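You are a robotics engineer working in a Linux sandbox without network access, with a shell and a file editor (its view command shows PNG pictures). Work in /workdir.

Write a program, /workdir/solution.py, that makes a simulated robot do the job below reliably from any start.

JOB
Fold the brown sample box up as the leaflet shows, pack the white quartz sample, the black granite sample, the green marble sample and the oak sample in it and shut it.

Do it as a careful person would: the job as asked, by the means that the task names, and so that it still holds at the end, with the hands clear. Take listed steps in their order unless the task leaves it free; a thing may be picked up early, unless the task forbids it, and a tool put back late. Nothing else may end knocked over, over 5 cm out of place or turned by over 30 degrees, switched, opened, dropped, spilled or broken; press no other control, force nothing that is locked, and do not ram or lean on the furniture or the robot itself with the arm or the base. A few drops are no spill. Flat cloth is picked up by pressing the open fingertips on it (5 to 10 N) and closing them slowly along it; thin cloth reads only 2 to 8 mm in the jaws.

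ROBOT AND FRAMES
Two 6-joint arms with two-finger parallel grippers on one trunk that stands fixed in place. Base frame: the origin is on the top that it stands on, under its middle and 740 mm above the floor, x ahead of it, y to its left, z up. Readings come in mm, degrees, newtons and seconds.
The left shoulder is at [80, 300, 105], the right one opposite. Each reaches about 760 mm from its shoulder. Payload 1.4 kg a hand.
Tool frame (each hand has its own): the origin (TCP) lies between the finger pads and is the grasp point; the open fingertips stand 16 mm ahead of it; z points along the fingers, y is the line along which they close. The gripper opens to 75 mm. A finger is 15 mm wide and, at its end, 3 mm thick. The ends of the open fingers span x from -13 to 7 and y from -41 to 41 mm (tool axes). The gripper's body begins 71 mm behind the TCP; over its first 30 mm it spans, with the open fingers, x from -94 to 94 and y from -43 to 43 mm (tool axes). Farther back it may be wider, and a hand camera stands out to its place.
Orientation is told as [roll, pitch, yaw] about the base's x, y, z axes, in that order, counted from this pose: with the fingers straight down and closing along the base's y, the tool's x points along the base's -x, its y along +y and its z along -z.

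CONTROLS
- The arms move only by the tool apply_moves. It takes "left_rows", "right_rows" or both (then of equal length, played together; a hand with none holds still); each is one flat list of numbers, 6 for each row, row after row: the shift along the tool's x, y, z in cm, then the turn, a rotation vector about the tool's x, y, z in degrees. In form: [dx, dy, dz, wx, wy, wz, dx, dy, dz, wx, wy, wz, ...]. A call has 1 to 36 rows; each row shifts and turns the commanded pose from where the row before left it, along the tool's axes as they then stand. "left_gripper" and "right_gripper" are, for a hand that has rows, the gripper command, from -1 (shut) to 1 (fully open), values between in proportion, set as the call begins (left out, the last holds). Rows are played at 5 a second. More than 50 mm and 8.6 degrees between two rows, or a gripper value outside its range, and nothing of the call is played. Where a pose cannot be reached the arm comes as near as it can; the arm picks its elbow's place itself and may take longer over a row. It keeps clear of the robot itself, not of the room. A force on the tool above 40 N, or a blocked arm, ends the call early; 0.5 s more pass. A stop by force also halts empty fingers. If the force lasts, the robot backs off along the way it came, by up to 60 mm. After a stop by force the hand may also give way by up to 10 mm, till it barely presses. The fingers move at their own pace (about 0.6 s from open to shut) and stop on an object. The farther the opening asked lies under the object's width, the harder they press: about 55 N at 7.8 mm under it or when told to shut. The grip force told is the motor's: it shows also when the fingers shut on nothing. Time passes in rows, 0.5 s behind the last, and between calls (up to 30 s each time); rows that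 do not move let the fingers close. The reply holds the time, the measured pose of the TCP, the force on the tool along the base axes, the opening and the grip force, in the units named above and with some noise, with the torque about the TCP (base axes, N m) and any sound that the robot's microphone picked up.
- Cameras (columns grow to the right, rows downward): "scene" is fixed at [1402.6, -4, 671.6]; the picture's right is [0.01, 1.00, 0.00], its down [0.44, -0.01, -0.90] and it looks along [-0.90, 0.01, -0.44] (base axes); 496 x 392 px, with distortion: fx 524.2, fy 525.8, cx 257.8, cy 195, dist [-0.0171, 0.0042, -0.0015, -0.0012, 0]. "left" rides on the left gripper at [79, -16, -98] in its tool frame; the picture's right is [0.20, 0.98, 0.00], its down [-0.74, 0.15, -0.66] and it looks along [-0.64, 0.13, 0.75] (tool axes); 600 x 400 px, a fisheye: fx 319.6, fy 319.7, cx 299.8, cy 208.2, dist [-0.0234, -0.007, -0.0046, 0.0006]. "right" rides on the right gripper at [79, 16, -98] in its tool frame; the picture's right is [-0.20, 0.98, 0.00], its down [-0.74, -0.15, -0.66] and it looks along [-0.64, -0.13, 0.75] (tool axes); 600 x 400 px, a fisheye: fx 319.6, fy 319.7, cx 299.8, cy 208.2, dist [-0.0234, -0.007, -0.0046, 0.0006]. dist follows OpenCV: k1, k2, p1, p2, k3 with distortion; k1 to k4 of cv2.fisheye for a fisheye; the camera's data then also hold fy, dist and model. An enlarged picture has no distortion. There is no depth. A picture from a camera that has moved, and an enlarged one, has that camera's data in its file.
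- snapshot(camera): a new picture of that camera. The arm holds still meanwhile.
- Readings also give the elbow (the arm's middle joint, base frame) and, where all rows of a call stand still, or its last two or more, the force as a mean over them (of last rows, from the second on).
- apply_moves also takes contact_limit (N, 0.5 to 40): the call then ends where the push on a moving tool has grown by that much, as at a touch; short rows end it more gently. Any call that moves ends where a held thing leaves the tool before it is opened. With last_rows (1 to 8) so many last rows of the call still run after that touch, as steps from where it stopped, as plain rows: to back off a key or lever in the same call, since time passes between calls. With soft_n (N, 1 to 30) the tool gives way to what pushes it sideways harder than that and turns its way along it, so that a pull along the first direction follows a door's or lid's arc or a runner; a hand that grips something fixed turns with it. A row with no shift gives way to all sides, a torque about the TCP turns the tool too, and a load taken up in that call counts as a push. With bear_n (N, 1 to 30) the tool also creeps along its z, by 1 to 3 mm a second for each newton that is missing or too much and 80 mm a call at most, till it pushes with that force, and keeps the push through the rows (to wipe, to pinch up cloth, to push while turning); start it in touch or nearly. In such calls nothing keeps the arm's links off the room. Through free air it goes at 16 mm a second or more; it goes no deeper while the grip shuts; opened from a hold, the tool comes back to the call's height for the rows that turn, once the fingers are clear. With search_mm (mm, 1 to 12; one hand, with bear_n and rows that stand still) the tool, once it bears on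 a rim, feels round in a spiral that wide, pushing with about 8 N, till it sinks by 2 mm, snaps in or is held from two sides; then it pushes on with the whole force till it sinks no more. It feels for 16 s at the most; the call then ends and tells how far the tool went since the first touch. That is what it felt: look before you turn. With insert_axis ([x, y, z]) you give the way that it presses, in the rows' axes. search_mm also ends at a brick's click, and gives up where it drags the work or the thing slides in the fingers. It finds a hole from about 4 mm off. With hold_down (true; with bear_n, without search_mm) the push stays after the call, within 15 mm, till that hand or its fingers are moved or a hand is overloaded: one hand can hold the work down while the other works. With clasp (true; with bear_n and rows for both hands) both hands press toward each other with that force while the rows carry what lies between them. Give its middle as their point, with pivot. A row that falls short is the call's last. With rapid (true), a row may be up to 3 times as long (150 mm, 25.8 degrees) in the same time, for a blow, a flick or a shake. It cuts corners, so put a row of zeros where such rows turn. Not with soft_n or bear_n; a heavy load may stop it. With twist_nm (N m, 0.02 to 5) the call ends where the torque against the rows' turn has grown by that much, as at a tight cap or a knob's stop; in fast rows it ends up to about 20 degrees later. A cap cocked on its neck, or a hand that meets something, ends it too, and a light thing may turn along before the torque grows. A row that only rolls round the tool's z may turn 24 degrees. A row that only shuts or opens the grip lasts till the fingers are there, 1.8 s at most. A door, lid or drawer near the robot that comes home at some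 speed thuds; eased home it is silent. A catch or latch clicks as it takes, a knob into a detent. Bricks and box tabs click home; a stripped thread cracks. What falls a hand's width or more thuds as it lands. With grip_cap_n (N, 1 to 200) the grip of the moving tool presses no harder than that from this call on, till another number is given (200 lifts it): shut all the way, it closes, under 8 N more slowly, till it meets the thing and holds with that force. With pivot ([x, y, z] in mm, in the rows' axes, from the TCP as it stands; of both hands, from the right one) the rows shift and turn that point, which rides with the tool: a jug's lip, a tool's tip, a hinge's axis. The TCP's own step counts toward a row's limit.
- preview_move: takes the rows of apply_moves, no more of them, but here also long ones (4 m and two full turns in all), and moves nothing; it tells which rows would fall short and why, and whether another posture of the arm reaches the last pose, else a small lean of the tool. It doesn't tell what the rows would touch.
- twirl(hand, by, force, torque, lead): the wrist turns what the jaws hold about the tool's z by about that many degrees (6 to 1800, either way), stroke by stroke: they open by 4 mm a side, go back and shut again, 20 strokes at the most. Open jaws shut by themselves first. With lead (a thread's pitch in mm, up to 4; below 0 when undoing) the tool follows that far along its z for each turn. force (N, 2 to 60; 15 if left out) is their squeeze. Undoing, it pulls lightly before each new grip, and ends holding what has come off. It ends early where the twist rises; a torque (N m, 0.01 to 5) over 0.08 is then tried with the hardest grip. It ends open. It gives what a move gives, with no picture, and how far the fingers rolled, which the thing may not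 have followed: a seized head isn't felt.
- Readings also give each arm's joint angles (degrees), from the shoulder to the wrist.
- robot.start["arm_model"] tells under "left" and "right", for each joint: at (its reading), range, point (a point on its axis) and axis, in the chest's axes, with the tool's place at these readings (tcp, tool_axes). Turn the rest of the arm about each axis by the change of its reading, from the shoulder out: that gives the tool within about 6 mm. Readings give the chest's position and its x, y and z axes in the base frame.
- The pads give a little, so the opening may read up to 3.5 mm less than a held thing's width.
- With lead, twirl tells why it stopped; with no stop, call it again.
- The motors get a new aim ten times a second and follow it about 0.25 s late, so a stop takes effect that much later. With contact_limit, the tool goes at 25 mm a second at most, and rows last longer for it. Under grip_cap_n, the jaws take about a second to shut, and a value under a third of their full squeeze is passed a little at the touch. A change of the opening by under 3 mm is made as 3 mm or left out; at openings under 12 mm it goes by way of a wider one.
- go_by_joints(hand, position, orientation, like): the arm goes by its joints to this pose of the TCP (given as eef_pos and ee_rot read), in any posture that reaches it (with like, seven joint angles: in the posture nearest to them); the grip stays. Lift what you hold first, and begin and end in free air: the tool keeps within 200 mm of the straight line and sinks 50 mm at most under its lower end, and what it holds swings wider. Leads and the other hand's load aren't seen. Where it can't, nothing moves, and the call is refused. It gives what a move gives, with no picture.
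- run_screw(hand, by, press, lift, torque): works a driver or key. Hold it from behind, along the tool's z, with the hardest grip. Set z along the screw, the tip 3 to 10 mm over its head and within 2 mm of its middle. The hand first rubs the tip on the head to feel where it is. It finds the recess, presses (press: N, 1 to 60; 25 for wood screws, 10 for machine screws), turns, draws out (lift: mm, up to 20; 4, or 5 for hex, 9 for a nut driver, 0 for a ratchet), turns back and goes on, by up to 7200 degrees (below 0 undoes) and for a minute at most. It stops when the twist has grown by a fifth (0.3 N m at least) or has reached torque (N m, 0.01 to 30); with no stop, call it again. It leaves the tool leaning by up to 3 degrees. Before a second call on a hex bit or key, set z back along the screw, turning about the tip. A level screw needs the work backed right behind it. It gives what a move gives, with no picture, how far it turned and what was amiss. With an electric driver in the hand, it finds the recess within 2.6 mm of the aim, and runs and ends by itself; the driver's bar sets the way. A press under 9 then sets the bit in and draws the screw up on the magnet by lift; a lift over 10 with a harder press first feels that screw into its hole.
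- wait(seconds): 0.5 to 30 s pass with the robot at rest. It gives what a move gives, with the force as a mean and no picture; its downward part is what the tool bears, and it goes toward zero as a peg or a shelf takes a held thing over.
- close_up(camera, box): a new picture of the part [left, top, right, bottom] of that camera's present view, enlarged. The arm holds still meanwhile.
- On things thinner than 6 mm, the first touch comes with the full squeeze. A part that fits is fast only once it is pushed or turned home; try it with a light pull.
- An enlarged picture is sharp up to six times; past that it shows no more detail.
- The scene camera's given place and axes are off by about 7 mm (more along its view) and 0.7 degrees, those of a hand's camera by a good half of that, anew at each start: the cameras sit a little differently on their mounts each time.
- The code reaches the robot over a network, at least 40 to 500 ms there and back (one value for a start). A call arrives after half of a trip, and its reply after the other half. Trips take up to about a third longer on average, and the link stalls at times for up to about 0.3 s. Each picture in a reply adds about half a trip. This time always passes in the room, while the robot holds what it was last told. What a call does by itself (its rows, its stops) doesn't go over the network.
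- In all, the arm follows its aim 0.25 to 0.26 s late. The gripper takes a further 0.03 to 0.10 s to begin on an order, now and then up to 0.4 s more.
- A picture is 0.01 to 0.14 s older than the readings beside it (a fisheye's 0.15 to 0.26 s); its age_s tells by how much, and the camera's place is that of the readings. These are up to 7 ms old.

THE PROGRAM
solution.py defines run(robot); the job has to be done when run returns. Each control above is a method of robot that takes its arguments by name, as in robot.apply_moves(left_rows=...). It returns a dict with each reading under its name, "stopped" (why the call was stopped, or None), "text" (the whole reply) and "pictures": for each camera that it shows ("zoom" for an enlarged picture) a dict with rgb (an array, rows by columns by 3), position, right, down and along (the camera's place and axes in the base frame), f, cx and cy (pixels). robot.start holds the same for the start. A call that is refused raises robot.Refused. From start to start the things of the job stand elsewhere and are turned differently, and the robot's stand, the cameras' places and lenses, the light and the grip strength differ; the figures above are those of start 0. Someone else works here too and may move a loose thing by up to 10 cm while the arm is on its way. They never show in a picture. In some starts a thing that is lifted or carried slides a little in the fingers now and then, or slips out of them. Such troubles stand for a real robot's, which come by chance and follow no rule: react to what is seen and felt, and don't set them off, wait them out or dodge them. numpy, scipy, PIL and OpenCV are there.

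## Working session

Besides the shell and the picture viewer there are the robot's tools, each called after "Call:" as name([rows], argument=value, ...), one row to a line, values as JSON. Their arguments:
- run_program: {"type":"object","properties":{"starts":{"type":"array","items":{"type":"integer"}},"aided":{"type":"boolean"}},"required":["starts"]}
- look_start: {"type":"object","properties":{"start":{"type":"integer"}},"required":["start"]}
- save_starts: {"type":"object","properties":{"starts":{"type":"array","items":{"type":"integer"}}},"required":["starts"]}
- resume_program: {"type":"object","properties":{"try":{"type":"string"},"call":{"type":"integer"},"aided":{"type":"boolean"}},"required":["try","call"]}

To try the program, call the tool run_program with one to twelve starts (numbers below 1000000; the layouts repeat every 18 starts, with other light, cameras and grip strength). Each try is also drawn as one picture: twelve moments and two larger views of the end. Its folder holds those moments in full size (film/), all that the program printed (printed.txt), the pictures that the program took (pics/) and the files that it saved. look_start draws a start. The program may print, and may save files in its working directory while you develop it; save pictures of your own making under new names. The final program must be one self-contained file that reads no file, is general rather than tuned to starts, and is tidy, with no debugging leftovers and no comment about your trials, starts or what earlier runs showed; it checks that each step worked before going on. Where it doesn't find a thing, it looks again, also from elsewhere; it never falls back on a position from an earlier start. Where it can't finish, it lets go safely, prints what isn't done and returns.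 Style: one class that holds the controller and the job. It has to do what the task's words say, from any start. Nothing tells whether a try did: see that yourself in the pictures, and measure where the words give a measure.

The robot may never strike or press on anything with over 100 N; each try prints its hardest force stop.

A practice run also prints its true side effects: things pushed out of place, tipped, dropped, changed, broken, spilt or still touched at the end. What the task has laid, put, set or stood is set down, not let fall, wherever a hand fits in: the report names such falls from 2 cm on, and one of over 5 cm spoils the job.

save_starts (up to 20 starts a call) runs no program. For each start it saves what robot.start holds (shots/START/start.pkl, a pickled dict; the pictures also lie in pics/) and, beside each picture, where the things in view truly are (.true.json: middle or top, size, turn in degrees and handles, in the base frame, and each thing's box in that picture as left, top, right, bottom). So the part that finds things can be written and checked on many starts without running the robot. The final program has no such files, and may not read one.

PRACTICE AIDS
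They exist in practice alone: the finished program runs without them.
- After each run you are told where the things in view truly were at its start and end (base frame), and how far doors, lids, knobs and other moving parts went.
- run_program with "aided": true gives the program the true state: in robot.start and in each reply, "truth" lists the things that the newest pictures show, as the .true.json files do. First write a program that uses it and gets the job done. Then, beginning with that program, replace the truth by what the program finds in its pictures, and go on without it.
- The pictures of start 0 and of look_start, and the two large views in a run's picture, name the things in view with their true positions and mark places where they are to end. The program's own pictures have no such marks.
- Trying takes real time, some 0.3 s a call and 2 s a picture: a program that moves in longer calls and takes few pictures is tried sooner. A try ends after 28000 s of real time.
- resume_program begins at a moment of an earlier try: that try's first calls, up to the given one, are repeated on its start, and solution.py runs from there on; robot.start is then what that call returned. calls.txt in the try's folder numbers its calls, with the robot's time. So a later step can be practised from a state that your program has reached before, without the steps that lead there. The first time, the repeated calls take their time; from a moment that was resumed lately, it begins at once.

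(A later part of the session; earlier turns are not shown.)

```bash
cd /workdir; ls; ls src dev; wc -l src/*.py dev/*.py
```

```text
__pycache__
dev
pics
runs
shots
solution.py
src
start0
dev:
arm.py
arm_009_start1.pkl
arm_009_start11.pkl
blank.py
cal.py
dims.py
e1.py
e10.py
e11.py
e12.py
e13.py
e14.py
e15.py
e16.py
e17.py
e18.py
e19.py
e2.py
e20.py
e21.py
e22.py
e23.py
e24.py
e25.py
e3.py
e4.py
e5.py
e6.py
e7.py
e8.py
e9.py
fake.py
fing.py
kin.py
lib.py
mk.sh
mock.py
mosaic.py
p1.py
p2.py
p3.py
p4.py
p5.py
probe.pkl
probe2.pkl
res.sh
sheet.py
t_arm.py
t_arm2.py
t_col.py
t_col0.py
t_col1.py
t_col2.py
t_fit.py
t_g.py
t_k.py
t_map.py
t_tip.py
t_tip2.py
t_w.py
top.py
util.py
vis.py
xp.py
y.py

src:
a_geometry.py
b_box.py
c_motion.py
d_plan.py
   185 src/a_geometry.py
   115 src/b_box.py
   106 src/c_motion.py
    83 src/d_plan.py
   147 dev/arm.py
     9 dev/blank.py
    77 dev/cal.py
    15 dev/dims.py
    30 dev/e1.py
    35 dev/e10.py
    27 dev/e11.py
    18 dev/e12.py
     6 dev/e13.py
     4 dev/e14.py
     4 dev/e15.py
     4 dev/e16.py
     9 dev/e17.py
     3 dev/e18.py
     4 dev/e19.py
    22 dev/e2.py
    10 dev/e20.py
    27 dev/e21.py
    25 dev/e22.py
    32 dev/e23.py
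    13 dev/e24.py
     3 dev/e25.py
    24 dev/e3.py
    18 dev/e4.py
    22 dev/e5.py
    24 dev/e6.py
    21 dev/e7.py
    13 dev/e8.py
    27 dev/e9.py
     6 dev/fake.py
    19 dev/fing.py
    15 dev/kin.py
    97 dev/lib.py
    31 dev/mock.py
    50 dev/mosaic.py
    37 dev/p1.py
    60 dev/p2.py
    75 dev/p3.py
    42 dev/p4.py
    30 dev/p5.py
    14 dev/sheet.py
    14 dev/t_arm.py
    25 dev/t_arm2.py
    58 dev/t_col.py
    47 dev/t_col0.py
    14 dev/t_col1.py
     8 dev/t_col2.py
    18 dev/t_fit.py
     7 dev/t_g.py
    14 dev/t_k.py
    12 dev/t_map.py
    16 dev/t_tip.py
     8 dev/t_tip2.py
    24 dev/t_w.py
    18 dev/top.py
    28 dev/util.py
   106 dev/vis.py
    59 dev/xp.py
   163 dev/y.py
  2277 total
```

```bash
cd /workdir; cat src/a_geometry.py src/b_box.py
```

```text
"""Folds a flat mailer box as its leaflet shows, packs four samples in it and shuts it.

Lengths are in mm, angles in degrees, forces in N. Points are in the base frame unless they are said
to be in the box's frame: origin in the middle of its floor, X to its right, Y toward its lid.
"""
import re
from collections import namedtuple
from itertools import product

import cv2
import numpy as np
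from scipy import ndimage, optimize
from scipy.spatial.transform import Rotation

# ------------------------------------------------------------------------------------ geometry

EX, EY, UP = np.eye(3)
ZERO = np.zeros(3)
DOWN = np.diag([-1., 1., -1.])


def cos_sin(degrees):
    return np.cos(np.radians(degrees)), np.sin(np.radians(degrees))


def wrap(degrees):
    return (degrees + 180) % 360 - 180


def length(vectors):
    return np.linalg.norm(vectors, axis=-1)


def dot(a, b):
    return (a * b).sum(-1)


def toward(azimuth):
    c, s = cos_sin(azimuth)
    return np.stack([c, s, 0 * c], -1)


def azimuth_of(vector):
    return np.degrees(np.arctan2(vector[..., 1], vector[..., 0]))


def turn_by(vector):
    return cv2.Rodrigues(np.radians(np.asarray(vector, float)))[0]


def turn_of(axes):
    return np.degrees(Rotation.from_matrix(axes).as_rotvec())


def tool(heading, lean=0., lean_to=0.):
    """Axes of a hand that points down, its camera behind `heading`, its wrist leant toward `lean_to`."""
    return turn_by(lean * toward(lean_to + 90)) @ turn_by(heading * UP) @ DOWN


def fingers(along, edge):
    """Axes of a hand whose fingers point `along`, with their straight edge toward `edge`."""
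    x = edge - along * (edge @ along)
    x = x / length(x)
    return np.stack([x, np.cross(along, x), along], 1)


# ------------------------------------------------------------------------------------ the arms

HANDS = ('left', 'right')
OTHER = {'left': 'right', 'right': 'left'}
SIDE = {'left': 1, 'right': -1}
FOOT = {hand: np.array([60., 300. * SIDE[hand], 105.]) for hand in HANDS}
LOW = np.array([-148., -88., 2., -88., -88., -118.])
HIGH = np.array([148., 118., 175., 88., 88., 118.])
STIFFNESS = np.array([80., 80., 80., 10., 10., 10.])          # N m / rad
UPPER_ARM, FOREARM, FOREARM_BEND, WRIST_LINK = 264., 252.24, 13.76, 74.
TIP = np.array([-3., 0., 16.])                                # the fingertips' middle, from the TCP
WRIST_TO_TIP = np.array([44., 0., 166.3]) + TIP


def links(hand, joints):
    """Origins [..., 5, 3] and axes [..., 5, 3, 3] of foot, upper arm, forearm, wrist and fingertips."""
    swing, q2, q3, q4, q5, q6 = np.moveaxis(joints, -1, 0)
    out, side = toward(swing), toward(swing + 90)

    def pitched(angle):
        c, s = cos_sin(angle[..., None])
        return np.stack([c * out - s * UP, side, s * out + c * UP], -1)

    foot, upper, fore, wrist = map(pitched, (0 * q2, q2, q2 + q3 - FOREARM_BEND, q2 + q3 + q4))
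    (c5, s5), (c6, s6) = cos_sin(q5[..., None]), cos_sin(q6[..., None])
    across = c5 * side - s5 * wrist[..., 2]
    tip = np.stack([c6 * wrist[..., 0] + s6 * across, c6 * across - s6 * wrist[..., 0],
                    c5 * wrist[..., 2] + s5 * side], -1)
    steps = [FOOT[hand] + 0 * out, 20 * out, UPPER_ARM * upper[..., 2],
             FOREARM * fore[..., 2] + WRIST_LINK * wrist[..., 2], tip @ WRIST_TO_TIP]
    return np.cumsum(np.stack(steps, -2), -2), np.stack([foot, upper, fore, wrist, tip], -3)


def forward(hand, joints):
    origins, axes = links(hand, joints)
    return origins[..., 4, :], axes[..., 4, :, :]


def inverse(hand, tip, axes):
    """Joint angles for a pose of the fingertips; not a number where it lies beyond the arm's length."""
    wrist = tip - axes @ WRIST_TO_TIP - FOOT[hand]
    swing = azimuth_of(wrist)
    out, side, x, z = toward(swing), toward(swing + 90), axes[..., 0], axes[..., 2]
    pitch = np.degrees(np.arctan2(dot(z, out), z[..., 2]))
    pitch = (pitch + 45) % 360 - 45
    c, s = cos_sin(pitch)
    far, high = dot(wrist, out) - WRIST_LINK * s - 20, wrist[..., 2] - WRIST_LINK * c
    cosine = (far ** 2 + high ** 2 - UPPER_ARM ** 2 - FOREARM ** 2) / (2 * UPPER_ARM * FOREARM)
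    bend = np.arccos(np.where(abs(cosine) <= 1, cosine, np.nan))
    q2 = np.degrees(np.arctan2(far, high) - np.arctan2(FOREARM * np.sin(bend), UPPER_ARM + FOREARM * np.cos(bend)))
    q3 = np.degrees(bend) + FOREARM_BEND
    level = c[..., None] * out - s[..., None] * UP
    q5 = np.degrees(np.arcsin(np.clip(dot(z, side), -1, 1)))
    q6 = np.degrees(np.arctan2(dot(np.cross(level, x), z), dot(level, x)))
    return np.stack([swing, q2, q3, pitch - q2 - q3, q5, q6], -1)


def spare(joints):
    """How far the joints are from their limits."""
    return np.nan_to_num(np.minimum(joints - LOW, HIGH - joints), nan=-99.).min(-1)


def levers(hand, joints):
    """Joint torques (N m) for each newton of push at the fingertips, and for each N m of twist."""
    origins, axes = links(hand, joints)
    points = origins[..., [0, 1, 2, 3, 3, 3], :]
    points[..., 3, :] -= WRIST_LINK * axes[..., 3, :, 2]
    side = axes[..., 0, :, 1]
    about = np.stack([axes[..., 0, :, 2], side, side, side, -axes[..., 3, :, 0], axes[..., 4, :, 2]], -2)
    return np.cross(about, origins[..., 4:, :] - points) / 1000, about


def bent(hand, joints, push, twist):
    """The joint angles to ask for, so that the soft arm stands at `joints` while it pushes and twists."""
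    per_push, per_twist = levers(hand, joints)
    return joints + np.degrees((dot(per_push, push[..., None, :]) + dot(per_twist, twist[..., None, :])) / STIFFNESS)


# An arm's bulk as balls: link, middle in that link's axes, radius. The fingers' balls come last.
BULK = np.array(
    [(0, 0, 0, z, 56) for z in (-65, 0)]
    + [(1, 0, 0, z, 42) for z in (60, 115, 170, 220, 264)]
    + [(2, -55 + 55 * t, 0, 25 + 227 * t, 37) for t in np.linspace(0, .85, 6)]
    + [(3, 0, 0, -74, 48)] + [(3, x, 0, 0, 42) for x in (-65, -25, 15)]
    + [(4, -41, 0, -145, 33)] + [(4, x, y, -102, 24) for x in (-72, -41, -10) for y in (-22, 22)]
    + [(4, 40, -8, -110, 17), (4, 82, -16, -116, 19)]
    + [(4, x, y * (r - 5), z, r) for x, z, r in ((0, -6, 6), (0, -28, 9), (0, -56, 12), (-25, -30, 9), (-52, -58, 12))
       for y in (-1, 1)], float)
RADII = BULK[:, 4]
FIRST_WRIST, FIRST_FINGER = 13, len(BULK) - 10
TABLE_WEIGHT = np.where(np.arange(len(BULK)) < FIRST_FINGER, 1, 3)      # fingers have to come close to the table
TABLE_GRACE = np.where(BULK[:, 3] == -6, 99, 0)
POLE_RADIUS, POLE_FOOT_RADIUS, POLE_FOOT_HEIGHT = 28., 50., 95.


def balls(hand, joints, opening):
    """Middles [..., ball, 3] of the balls that make up an arm."""
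    origins, axes = links(hand, np.nan_to_num(joints))
    link, local = BULK[:, 0].astype(int), BULK[:, 1:4] * [1, SIDE[hand], 1]
    middles = origins[..., link, :] + dot(axes[..., link, :, :], local[:, None, :])
    apart = np.sign(local[FIRST_FINGER:, 1:2]) * np.asarray(opening)[..., None, None] / 2
    middles[..., FIRST_FINGER:, :] += apart * axes[..., 4:, :, 1]
    return middles


def gap_between(a, radii_a, b, radii_b):
    """The least gap between two sets of balls."""
    square = dot(a, a)[..., :, None] + dot(b, b)[..., None, :] - 2 * a @ np.swapaxes(b, -1, -2)
    return (np.sqrt(np.maximum(square, 0)) - radii_a[:, None] - radii_b).min((-1, -2))


def gap_to_robot(middles):
    """An arm's least gap to the camera pole, to the table and to its own foot and upper arm."""
    rest, radii = middles[..., 2:, :], RADII[2:]
    out = length(rest[..., :2])
    pole = np.minimum(out - POLE_RADIUS, np.maximum(out - POLE_FOOT_RADIUS, rest[..., 2] - POLE_FOOT_HEIGHT)) - radii
    table = (rest[..., 2] - radii) * TABLE_WEIGHT[2:] + TABLE_GRACE[2:]
    own = gap_between(middles[..., FIRST_WRIST + 4:, :], RADII[FIRST_WRIST + 4:], middles[..., :7, :], RADII[:7]) - 12
    return np.minimum(np.minimum(pole.min(-1), table.min(-1)), own)


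# ------------------------------------------------------------------------------------ the box

CARD = 3.
HALF, WALL = 76.5, 48.                  # the floor's half width between creases; the walls' height
EAR_CREASE, TOP_CREASE, INNER_CREASE = 73.2, -124.5, -131.2
LID_CREASE, FLAP_CREASE, WING_CREASE = 124.5, 267.7, 71.8
FRONT_END, FLAP_END = -175.5, 307.
Panel = namedtuple('Panel', 'parent crease outward outline')


def mirrored(half):
    return half + [(-x, y) for x, y in reversed(half)]


def flat_panels():
    """Each panel of the flat blank: what it hangs on, a point of that crease, its way outward, its outline."""
    panels = {
        'floor': Panel(None, None, None, mirrored([(HALF, -HALF), (HALF, HALF)])),
        'front wall': Panel('floor', (0, -HALF), -EY, mirrored([(75.5, TOP_CREASE), (75.5, -HALF)])),
        'wall top': Panel('front wall', (0, TOP_CREASE), -EY, mirrored([(72.5, INNER_CREASE), (72.5, TOP_CREASE)])),
        'inner wall': Panel('wall top', (0, INNER_CREASE), -EY, mirrored([(71.7, FRONT_END), (71.7, INNER_CREASE)])),
        'back wall': Panel('floor', (0, HALF), EY, mirrored([(75.5, HALF), (75.5, LID_CREASE)])),
        'lid': Panel('back wall', (0, LID_CREASE), EY, mirrored([(WING_CREASE, LID_CREASE), (WING_CREASE, FLAP_CREASE)])),
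        'lid flap': Panel('lid', (0, FLAP_CREASE), EY, mirrored([(66, FLAP_CREASE), (55, FLAP_END)]))}
    for name, sign in (('left', -1), ('right', 1)):
        def outline(*points):
            return [(sign * x, y) for x, y in points[::sign]]

        side = f'{name} side'
        panels[side] = Panel('floor', (sign * HALF, 0), sign * EX, outline(
            (HALF, -EAR_CREASE), (124.3, -EAR_CREASE), (124.3, EAR_CREASE), (HALF, EAR_CREASE)))
        panels[f'{name} front ear'] = Panel(side, (0, -EAR_CREASE), -EY, outline(
            (78.5, -131.7), (111, -131.7), (122.4, -113), (122.4, -EAR_CREASE), (78.5, -EAR_CREASE)))
        panels[f'{name} back ear'] = Panel(side, (0, EAR_CREASE), EY, outline(
            (78.5, EAR_CREASE), (122.4, EAR_CREASE), (122.4, 110), (113, 129.3), (78.5, 129.3)))
        panels[f'{name} lid wing'] = Panel('lid', (sign * WING_CREASE, 0), sign * EX, outline(
            (WING_CREASE, 131.5), (84, 134), (101, 152), (111, 176), (111, 245), (WING_CREASE, 259)))
    return panels


PANELS = flat_panels()
CREASES = [name for name in PANELS if name != 'floor']


def folded(angles):
    """For each panel the turn and the shift that take it from the flat blank to its place in the box's frame."""
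    places = {'floor': (np.eye(3), ZERO)}
    for name in CREASES:
        panel = PANELS[name]
        point = np.array([*panel.crease, CARD / 2])
        turn = turn_by(angles[name] * np.array([panel.outward[1], -panel.outward[0], 0]))
        axes, shift = places[panel.parent]
        places[name] = axes @ turn, axes @ (point - turn @ point) + shift
    return places


def gap_to_box(middles, radii, angles, names=PANELS):
    """The least gap between balls, given in the box's frame, and these panels."""
    places, gaps = folded(angles), []
    for name in names:
        axes, shift = places[name]
        outline = np.array(PANELS[name].outline)
        flat = (middles - shift) @ axes
        beyond = flat - np.clip(flat, [*outline.min(0), 0], [*outline.max(0), CARD])
        gaps.append((length(beyond) - radii).min(-1))
    return np.min(gaps, 0)


# A pose of the fingertips, with the force and the torque (N m) that they exert and the opening of the jaws.
Aim = namedtuple('Aim', 'tip axes jaws push twist', defaults=[0., ZERO, ZERO])


def raised(aim, by):
    return Aim(aim.tip + by * UP, aim.axes, aim.jaws)


def drawn_back(aim, by):
    return Aim(aim.tip - by * aim.axes[:, 2], aim.axes, aim.jaws)


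def by_finger(point, axes, jaws, finger, push=ZERO):
    """The aim that puts the pad of one finger (1 or -1 along the tool's y) on a point."""
    lever = axes[:, 1] * finger * jaws / 2
    return Aim(point - lever, axes, jaws, push, np.cross(lever, push) / 1000)


def stacked(aims):
    return Aim(*(np.array(field, float) for field in zip(*aims)))


def carried(aim, axes, origin):
    """An aim, or a stack of aims, that is given in a frame, told in the frame outside."""
    back = np.swapaxes(axes, -1, -2)
    if axes.ndim > 2:
        axes, origin = axes[:, None], origin[:, None]
    return Aim(aim.tip @ back + origin, axes @ aim.axes, aim.jaws, aim.push @ back, aim.twist @ back)


def frame_of(place):
    """Axes and origin of a thing that stands at (x, y, yaw), or of a stack of them."""
    place = np.asarray(place, float)
    x = toward(place[..., 2])
    return np.stack([x, toward(place[..., 2] + 90), UP + 0 * x], -1), place * [1, 1, 0]


def bulk(hand, aim):
    """How far an aim is from the joints' limits, and the arm's balls, as it stands and as it is asked to."""
    joints = inverse(hand, aim.tip, aim.axes)
    asked = bent(hand, np.nan_to_num(joints), aim.push, aim.twist)
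    return np.minimum(spare(joints), spare(asked)), balls(hand, joints, aim.jaws), balls(hand, asked, aim.jaws)


REST = {hand: Aim(np.array([300., 350. * SIDE[hand], 150.]), tool(0)) for hand in HANDS}
```

```bash
cd /workdir; cat src/c_motion.py src/d_plan.py
```

```text
class BoxPacker:
    """The controller and the job. A step that fails raises RuntimeError."""

    def __init__(self, robot):
        self.robot = robot
        self.reading = robot.start
        self.offset = {hand: np.zeros(6) for hand in HANDS}
        self.trim = {hand: np.zeros(6) for hand in HANDS}
        self.sent = {hand: self.read(hand) for hand in HANDS}
        self.aim = {hand: Aim(*self.sent[hand], 75.) for hand in HANDS}
        self.heard = ''

    # -------------------------------------------------------------------------------- moving

    def call(self, control, **arguments):
        reply = getattr(self.robot, control)(**arguments)
        if 'left_eef_pos' in reply:
            self.reading = reply
        self.heard += ''.join(line for line in reply['text'].split('\n') if line.startswith('heard'))
        return reply

    def read(self, hand):
        """The fingertips' pose as the motors tell it."""
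        axes = Rotation.from_euler('xyz', self.reading[f'{hand}_ee_rot'], degrees=True).as_matrix() @ DOWN
        return np.array(self.reading[f'{hand}_eef_pos'], float) + axes @ TIP, axes

    def joints(self, hand):
        return inverse(hand, *self.read(hand)) + self.offset[hand]

    def pose(self, hand):
        return forward(hand, self.joints(hand))

    def jaws(self, hand):
        return self.reading[f'{hand}_opening']

    def felt(self, hand):
        """The force that the fingertips exert, from how far the soft joints trail their command."""
        joints = inverse(hand, *self.read(hand))
        torque = STIFFNESS * np.radians(inverse(hand, *self.sent[hand]) - self.trim[hand] - joints)
        weight = np.array([1, 1, 1, 4, 4, 4.])
        return np.linalg.lstsq(levers(hand, joints)[0] * weight[:, None], torque * weight, rcond=None)[0]

    def resync(self, hand):
        """In free air: gives the arm a known command, from which the rows count on."""
        tip, axes = self.read(hand)
        tip = tip + 10 * UP
        self.call('go_by_joints', hand=hand, position=(tip - axes @ TIP).tolist(),
                  orientation=Rotation.from_matrix(axes @ DOWN).as_euler('xyz', degrees=True).tolist())
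        self.sent[hand] = tip, axes
        self.aim[hand] = Aim(*self.pose(hand), self.aim[hand].jaws)

    def move(self, ways, mm=30., still=0):
        """Takes the hands through their lists of aims together, by at most `mm` a row."""
        steps = {hand: [] for hand in ways}
        for index in range(max(map(len, ways.values()))):
            legs = {hand: (self.aim[hand], way[min(index, len(way) - 1)]) for hand, way in ways.items()}
            turns = {hand: turn_of(a.axes.T @ b.axes) for hand, (a, b) in legs.items()}
            count = int(np.ceil(max(max(length(b.tip - a.tip) / mm, length(turns[hand]) / 8, length(b.push - a.push) / 3.5, .5)
                                    for hand, (a, b) in legs.items())))
            for hand, (a, b) in legs.items():
                steps[hand] += [Aim(a.tip + t * (b.tip - a.tip), a.axes @ turn_by(t * turns[hand]), b.jaws,
                                    a.push + t * (b.push - a.push), a.twist + t * (b.twist - a.twist))
                                for t in np.arange(1, count + 1) / count]
                self.aim[hand] = b
        poses = {}
        for hand, aims in steps.items():
            aims = stacked(aims + aims[-1:] * still)
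            joints = inverse(hand, aims.tip, aims.axes)
            if spare(joints).min() < -8:
                self.aim.update({hand: Aim(*self.pose(hand), self.jaws(hand)) for hand in ways})
                raise RuntimeError(f'the {hand} hand does not reach')
            asked = bent(hand, joints, aims.push, aims.twist) - self.offset[hand] + self.trim[hand]
            poses[hand] = list(zip(*forward(hand, np.clip(asked, LOW + 1, HIGH - 1))))
        self.play(poses)

    def play(self, poses):
        """Sends poses as rows. The jaws get the opening of the hands' last aims."""
        index, count = 0, len(next(iter(poses.values())))
        while index < count:
            rows, reached = {hand: [] for hand in poses}, []
            while index < count and len(reached) < 36:
                shifts, turns = {}, {}
                for hand in poses:
                    (tip, axes), (next_tip, next_axes) = self.sent[hand], poses[hand][index]
                    shifts[hand] = (next_tip - next_axes @ TIP - tip + axes @ TIP) @ axes
                    turns[hand] = turn_of(axes.T @ next_axes)
                parts = 1 + int(max(max(length(shifts[hand]) / 49, length(turns[hand]) / 8.5) for hand in poses))
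                for hand in poses:
                    tip, axes = self.sent[hand]
                    rows[hand] += [*(shifts[hand] / parts / 10), *(turns[hand] / parts)]
                    next_axes = axes @ turn_by(turns[hand] / parts)
                    self.sent[hand] = tip + axes @ shifts[hand] / parts + (next_axes - axes) @ TIP, next_axes
                reached.append(index)
                index += parts == 1
            reply = self.call('apply_moves', **{f'{hand}_rows': np.round(rows[hand], 4).tolist() for hand in poses},
                              **{f'{hand}_gripper': float(np.clip(self.aim[hand].jaws / 37.5 - 1, -1, 1)) for hand in poses})
            if reply['stopped']:
                self.sent = {hand: self.read(hand) for hand in HANDS}
                if 'left the tool' in reply['stopped']:
                    index = reached[int(re.search(r'row (\d+)|$', reply['stopped']).group(1) or len(reached)) - 1]
                    continue
            if reply['stopped'] or 'short by' in reply['text']:
                self.aim = {hand: Aim(*self.pose(hand), self.aim[hand].jaws) for hand in HANDS}
                raise RuntimeError(reply['stopped'] or 'a move fell short')

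    # -------------------------------------------------------------------------------- finding room

    def in_room(self, aim):
        return carried(aim, *frame_of(self.place))

    def gap_to_things(self, middles):
        """An arm's least gap to the robot and to what stands on the table, but for the box."""
        gap = gap_to_robot(middles)
        if len(self.obstacles):
            gap = np.minimum(gap, gap_between(middles[..., 2:, :], RADII[2:], self.obstacles[:, :3], self.obstacles[:, 3]))
        return gap

    def travel(self, hand, goal):
        """Takes a hand through free air to an aim, by the shortest of some ways that keeps clear of everything."""
        start = Aim(*self.aim[hand][:3])
        first, last = inverse(hand, start.tip, start.axes), inverse(hand, goal.tip, goal.axes)
        other = balls(OTHER[hand], self.joints(OTHER[hand]), self.jaws(OTHER[hand]))
        axes, origin = frame_of(self.place)
        rest = REST[hand].tip
        best = -np.inf, None
        for vias, rise in product(([], [rest]), (0, 40, 80, 130, 190)):
            corners = np.array([start.tip, start.tip + rise * UP, *[via + rise * UP for via in vias], goal.tip + rise * UP, goal.tip])
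            covered = np.r_[0, np.cumsum(length(np.diff(corners, axis=0)) + 1e-3)]
            count = 1 + int(max(covered[-1] / 40, abs(last - first).max() / 6))
            at = np.linspace(0, covered[-1], count + 1)[1:]
            tips = np.stack([np.interp(at, covered, corners[:, k]) for k in range(3)], 1)
            turned = forward(hand, first + (last - first) * (at / covered[-1])[:, None])[1]
            joints = inverse(hand, tips, turned)
            middles = balls(hand, joints, max(start.jaws, goal.jaws))
            gaps = np.min([3 * spare(joints), self.gap_to_things(middles), gap_between(middles, RADII, other, RADII),
                           gap_to_box((middles - origin) @ axes, RADII, self.angles)], 0)
            room = np.minimum(gaps - np.minimum(gaps[-1], 20 * np.minimum(1, at / 100)), 0).min()
            if room > best[0]:
                best = room, [Aim(tip, turn, goal.jaws) for tip, turn in zip(tips, turned)]
            if room >= 0:
                break
        if best[0] < -15:
            raise RuntimeError(f'no free way for the {hand} hand')
        self.move({hand: best[1]}, mm=48)

    def rest(self, *hands):
        for hand in hands or HANDS:
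            if length(self.aim[hand].tip - REST[hand].tip) > 1:
                self.travel(hand, REST[hand]._replace(jaws=self.aim[hand].jaws))

    def rehearse(self, script, style):
        """The aims, in the box's frame, that a script would go through."""
        self.rehearsal = []
        script(**style)
        aims, self.rehearsal = self.rehearsal, None
        return stacked(aims)

    def room_for(self, place, hand, aims, holds):
        """The least gap that a hand has for these aims with the other at the best of these holds, and that hold."""
        frame = frame_of(place)
        reach, standing, asked = bulk(hand, carried(aims, *frame))
        own = min(3 * reach.min(), self.gap_to_things(standing).min(), gap_to_robot(asked).min() + 5)
        if holds is None or own < 0:
            return own, None
        against = aims.push[length(aims.push[:, :2]).argmax()] * [-.5, -.5, 0]
        reach, hold_standing, hold_asked = bulk(OTHER[hand], carried(holds._replace(push=holds.push + against), *frame))
        gaps = np.min([3 * reach, self.gap_to_things(hold_standing), gap_to_robot(hold_asked) + 5], 0)
        for index in np.flatnonzero(gaps > 0):
            gaps[index] = min(gaps[index], gap_between(asked[:, 7:], RADII[7:], hold_asked[index, 7:], RADII[7:]).min(),
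                              gap_between(standing[:, 7:], RADII[7:], hold_standing[index, 7:], RADII[7:]).min())
        best = gaps.argmax()
        return min(own, gaps[best]), Aim(*(field[best] for field in holds))

    def work(self, *aims, mm=30., still=0):
        """Takes the working hand through aims in the box's frame; the holding hand bears against its push."""
        if self.rehearsal is not None:
            self.rehearsal += aims
            return
        ways = {self.worker: [self.in_room(aim) for aim in aims]}
        if self.holding is not None:
            ways[OTHER[self.worker]] = [self.holding._replace(push=self.holding.push - aim.push * [.5, .5, 0])
                                        for aim in ways[self.worker]]
        self.move(ways, mm, still)

    def pause(self, seconds):
        if self.rehearsal is None:
            self.call('wait', seconds=seconds)
```

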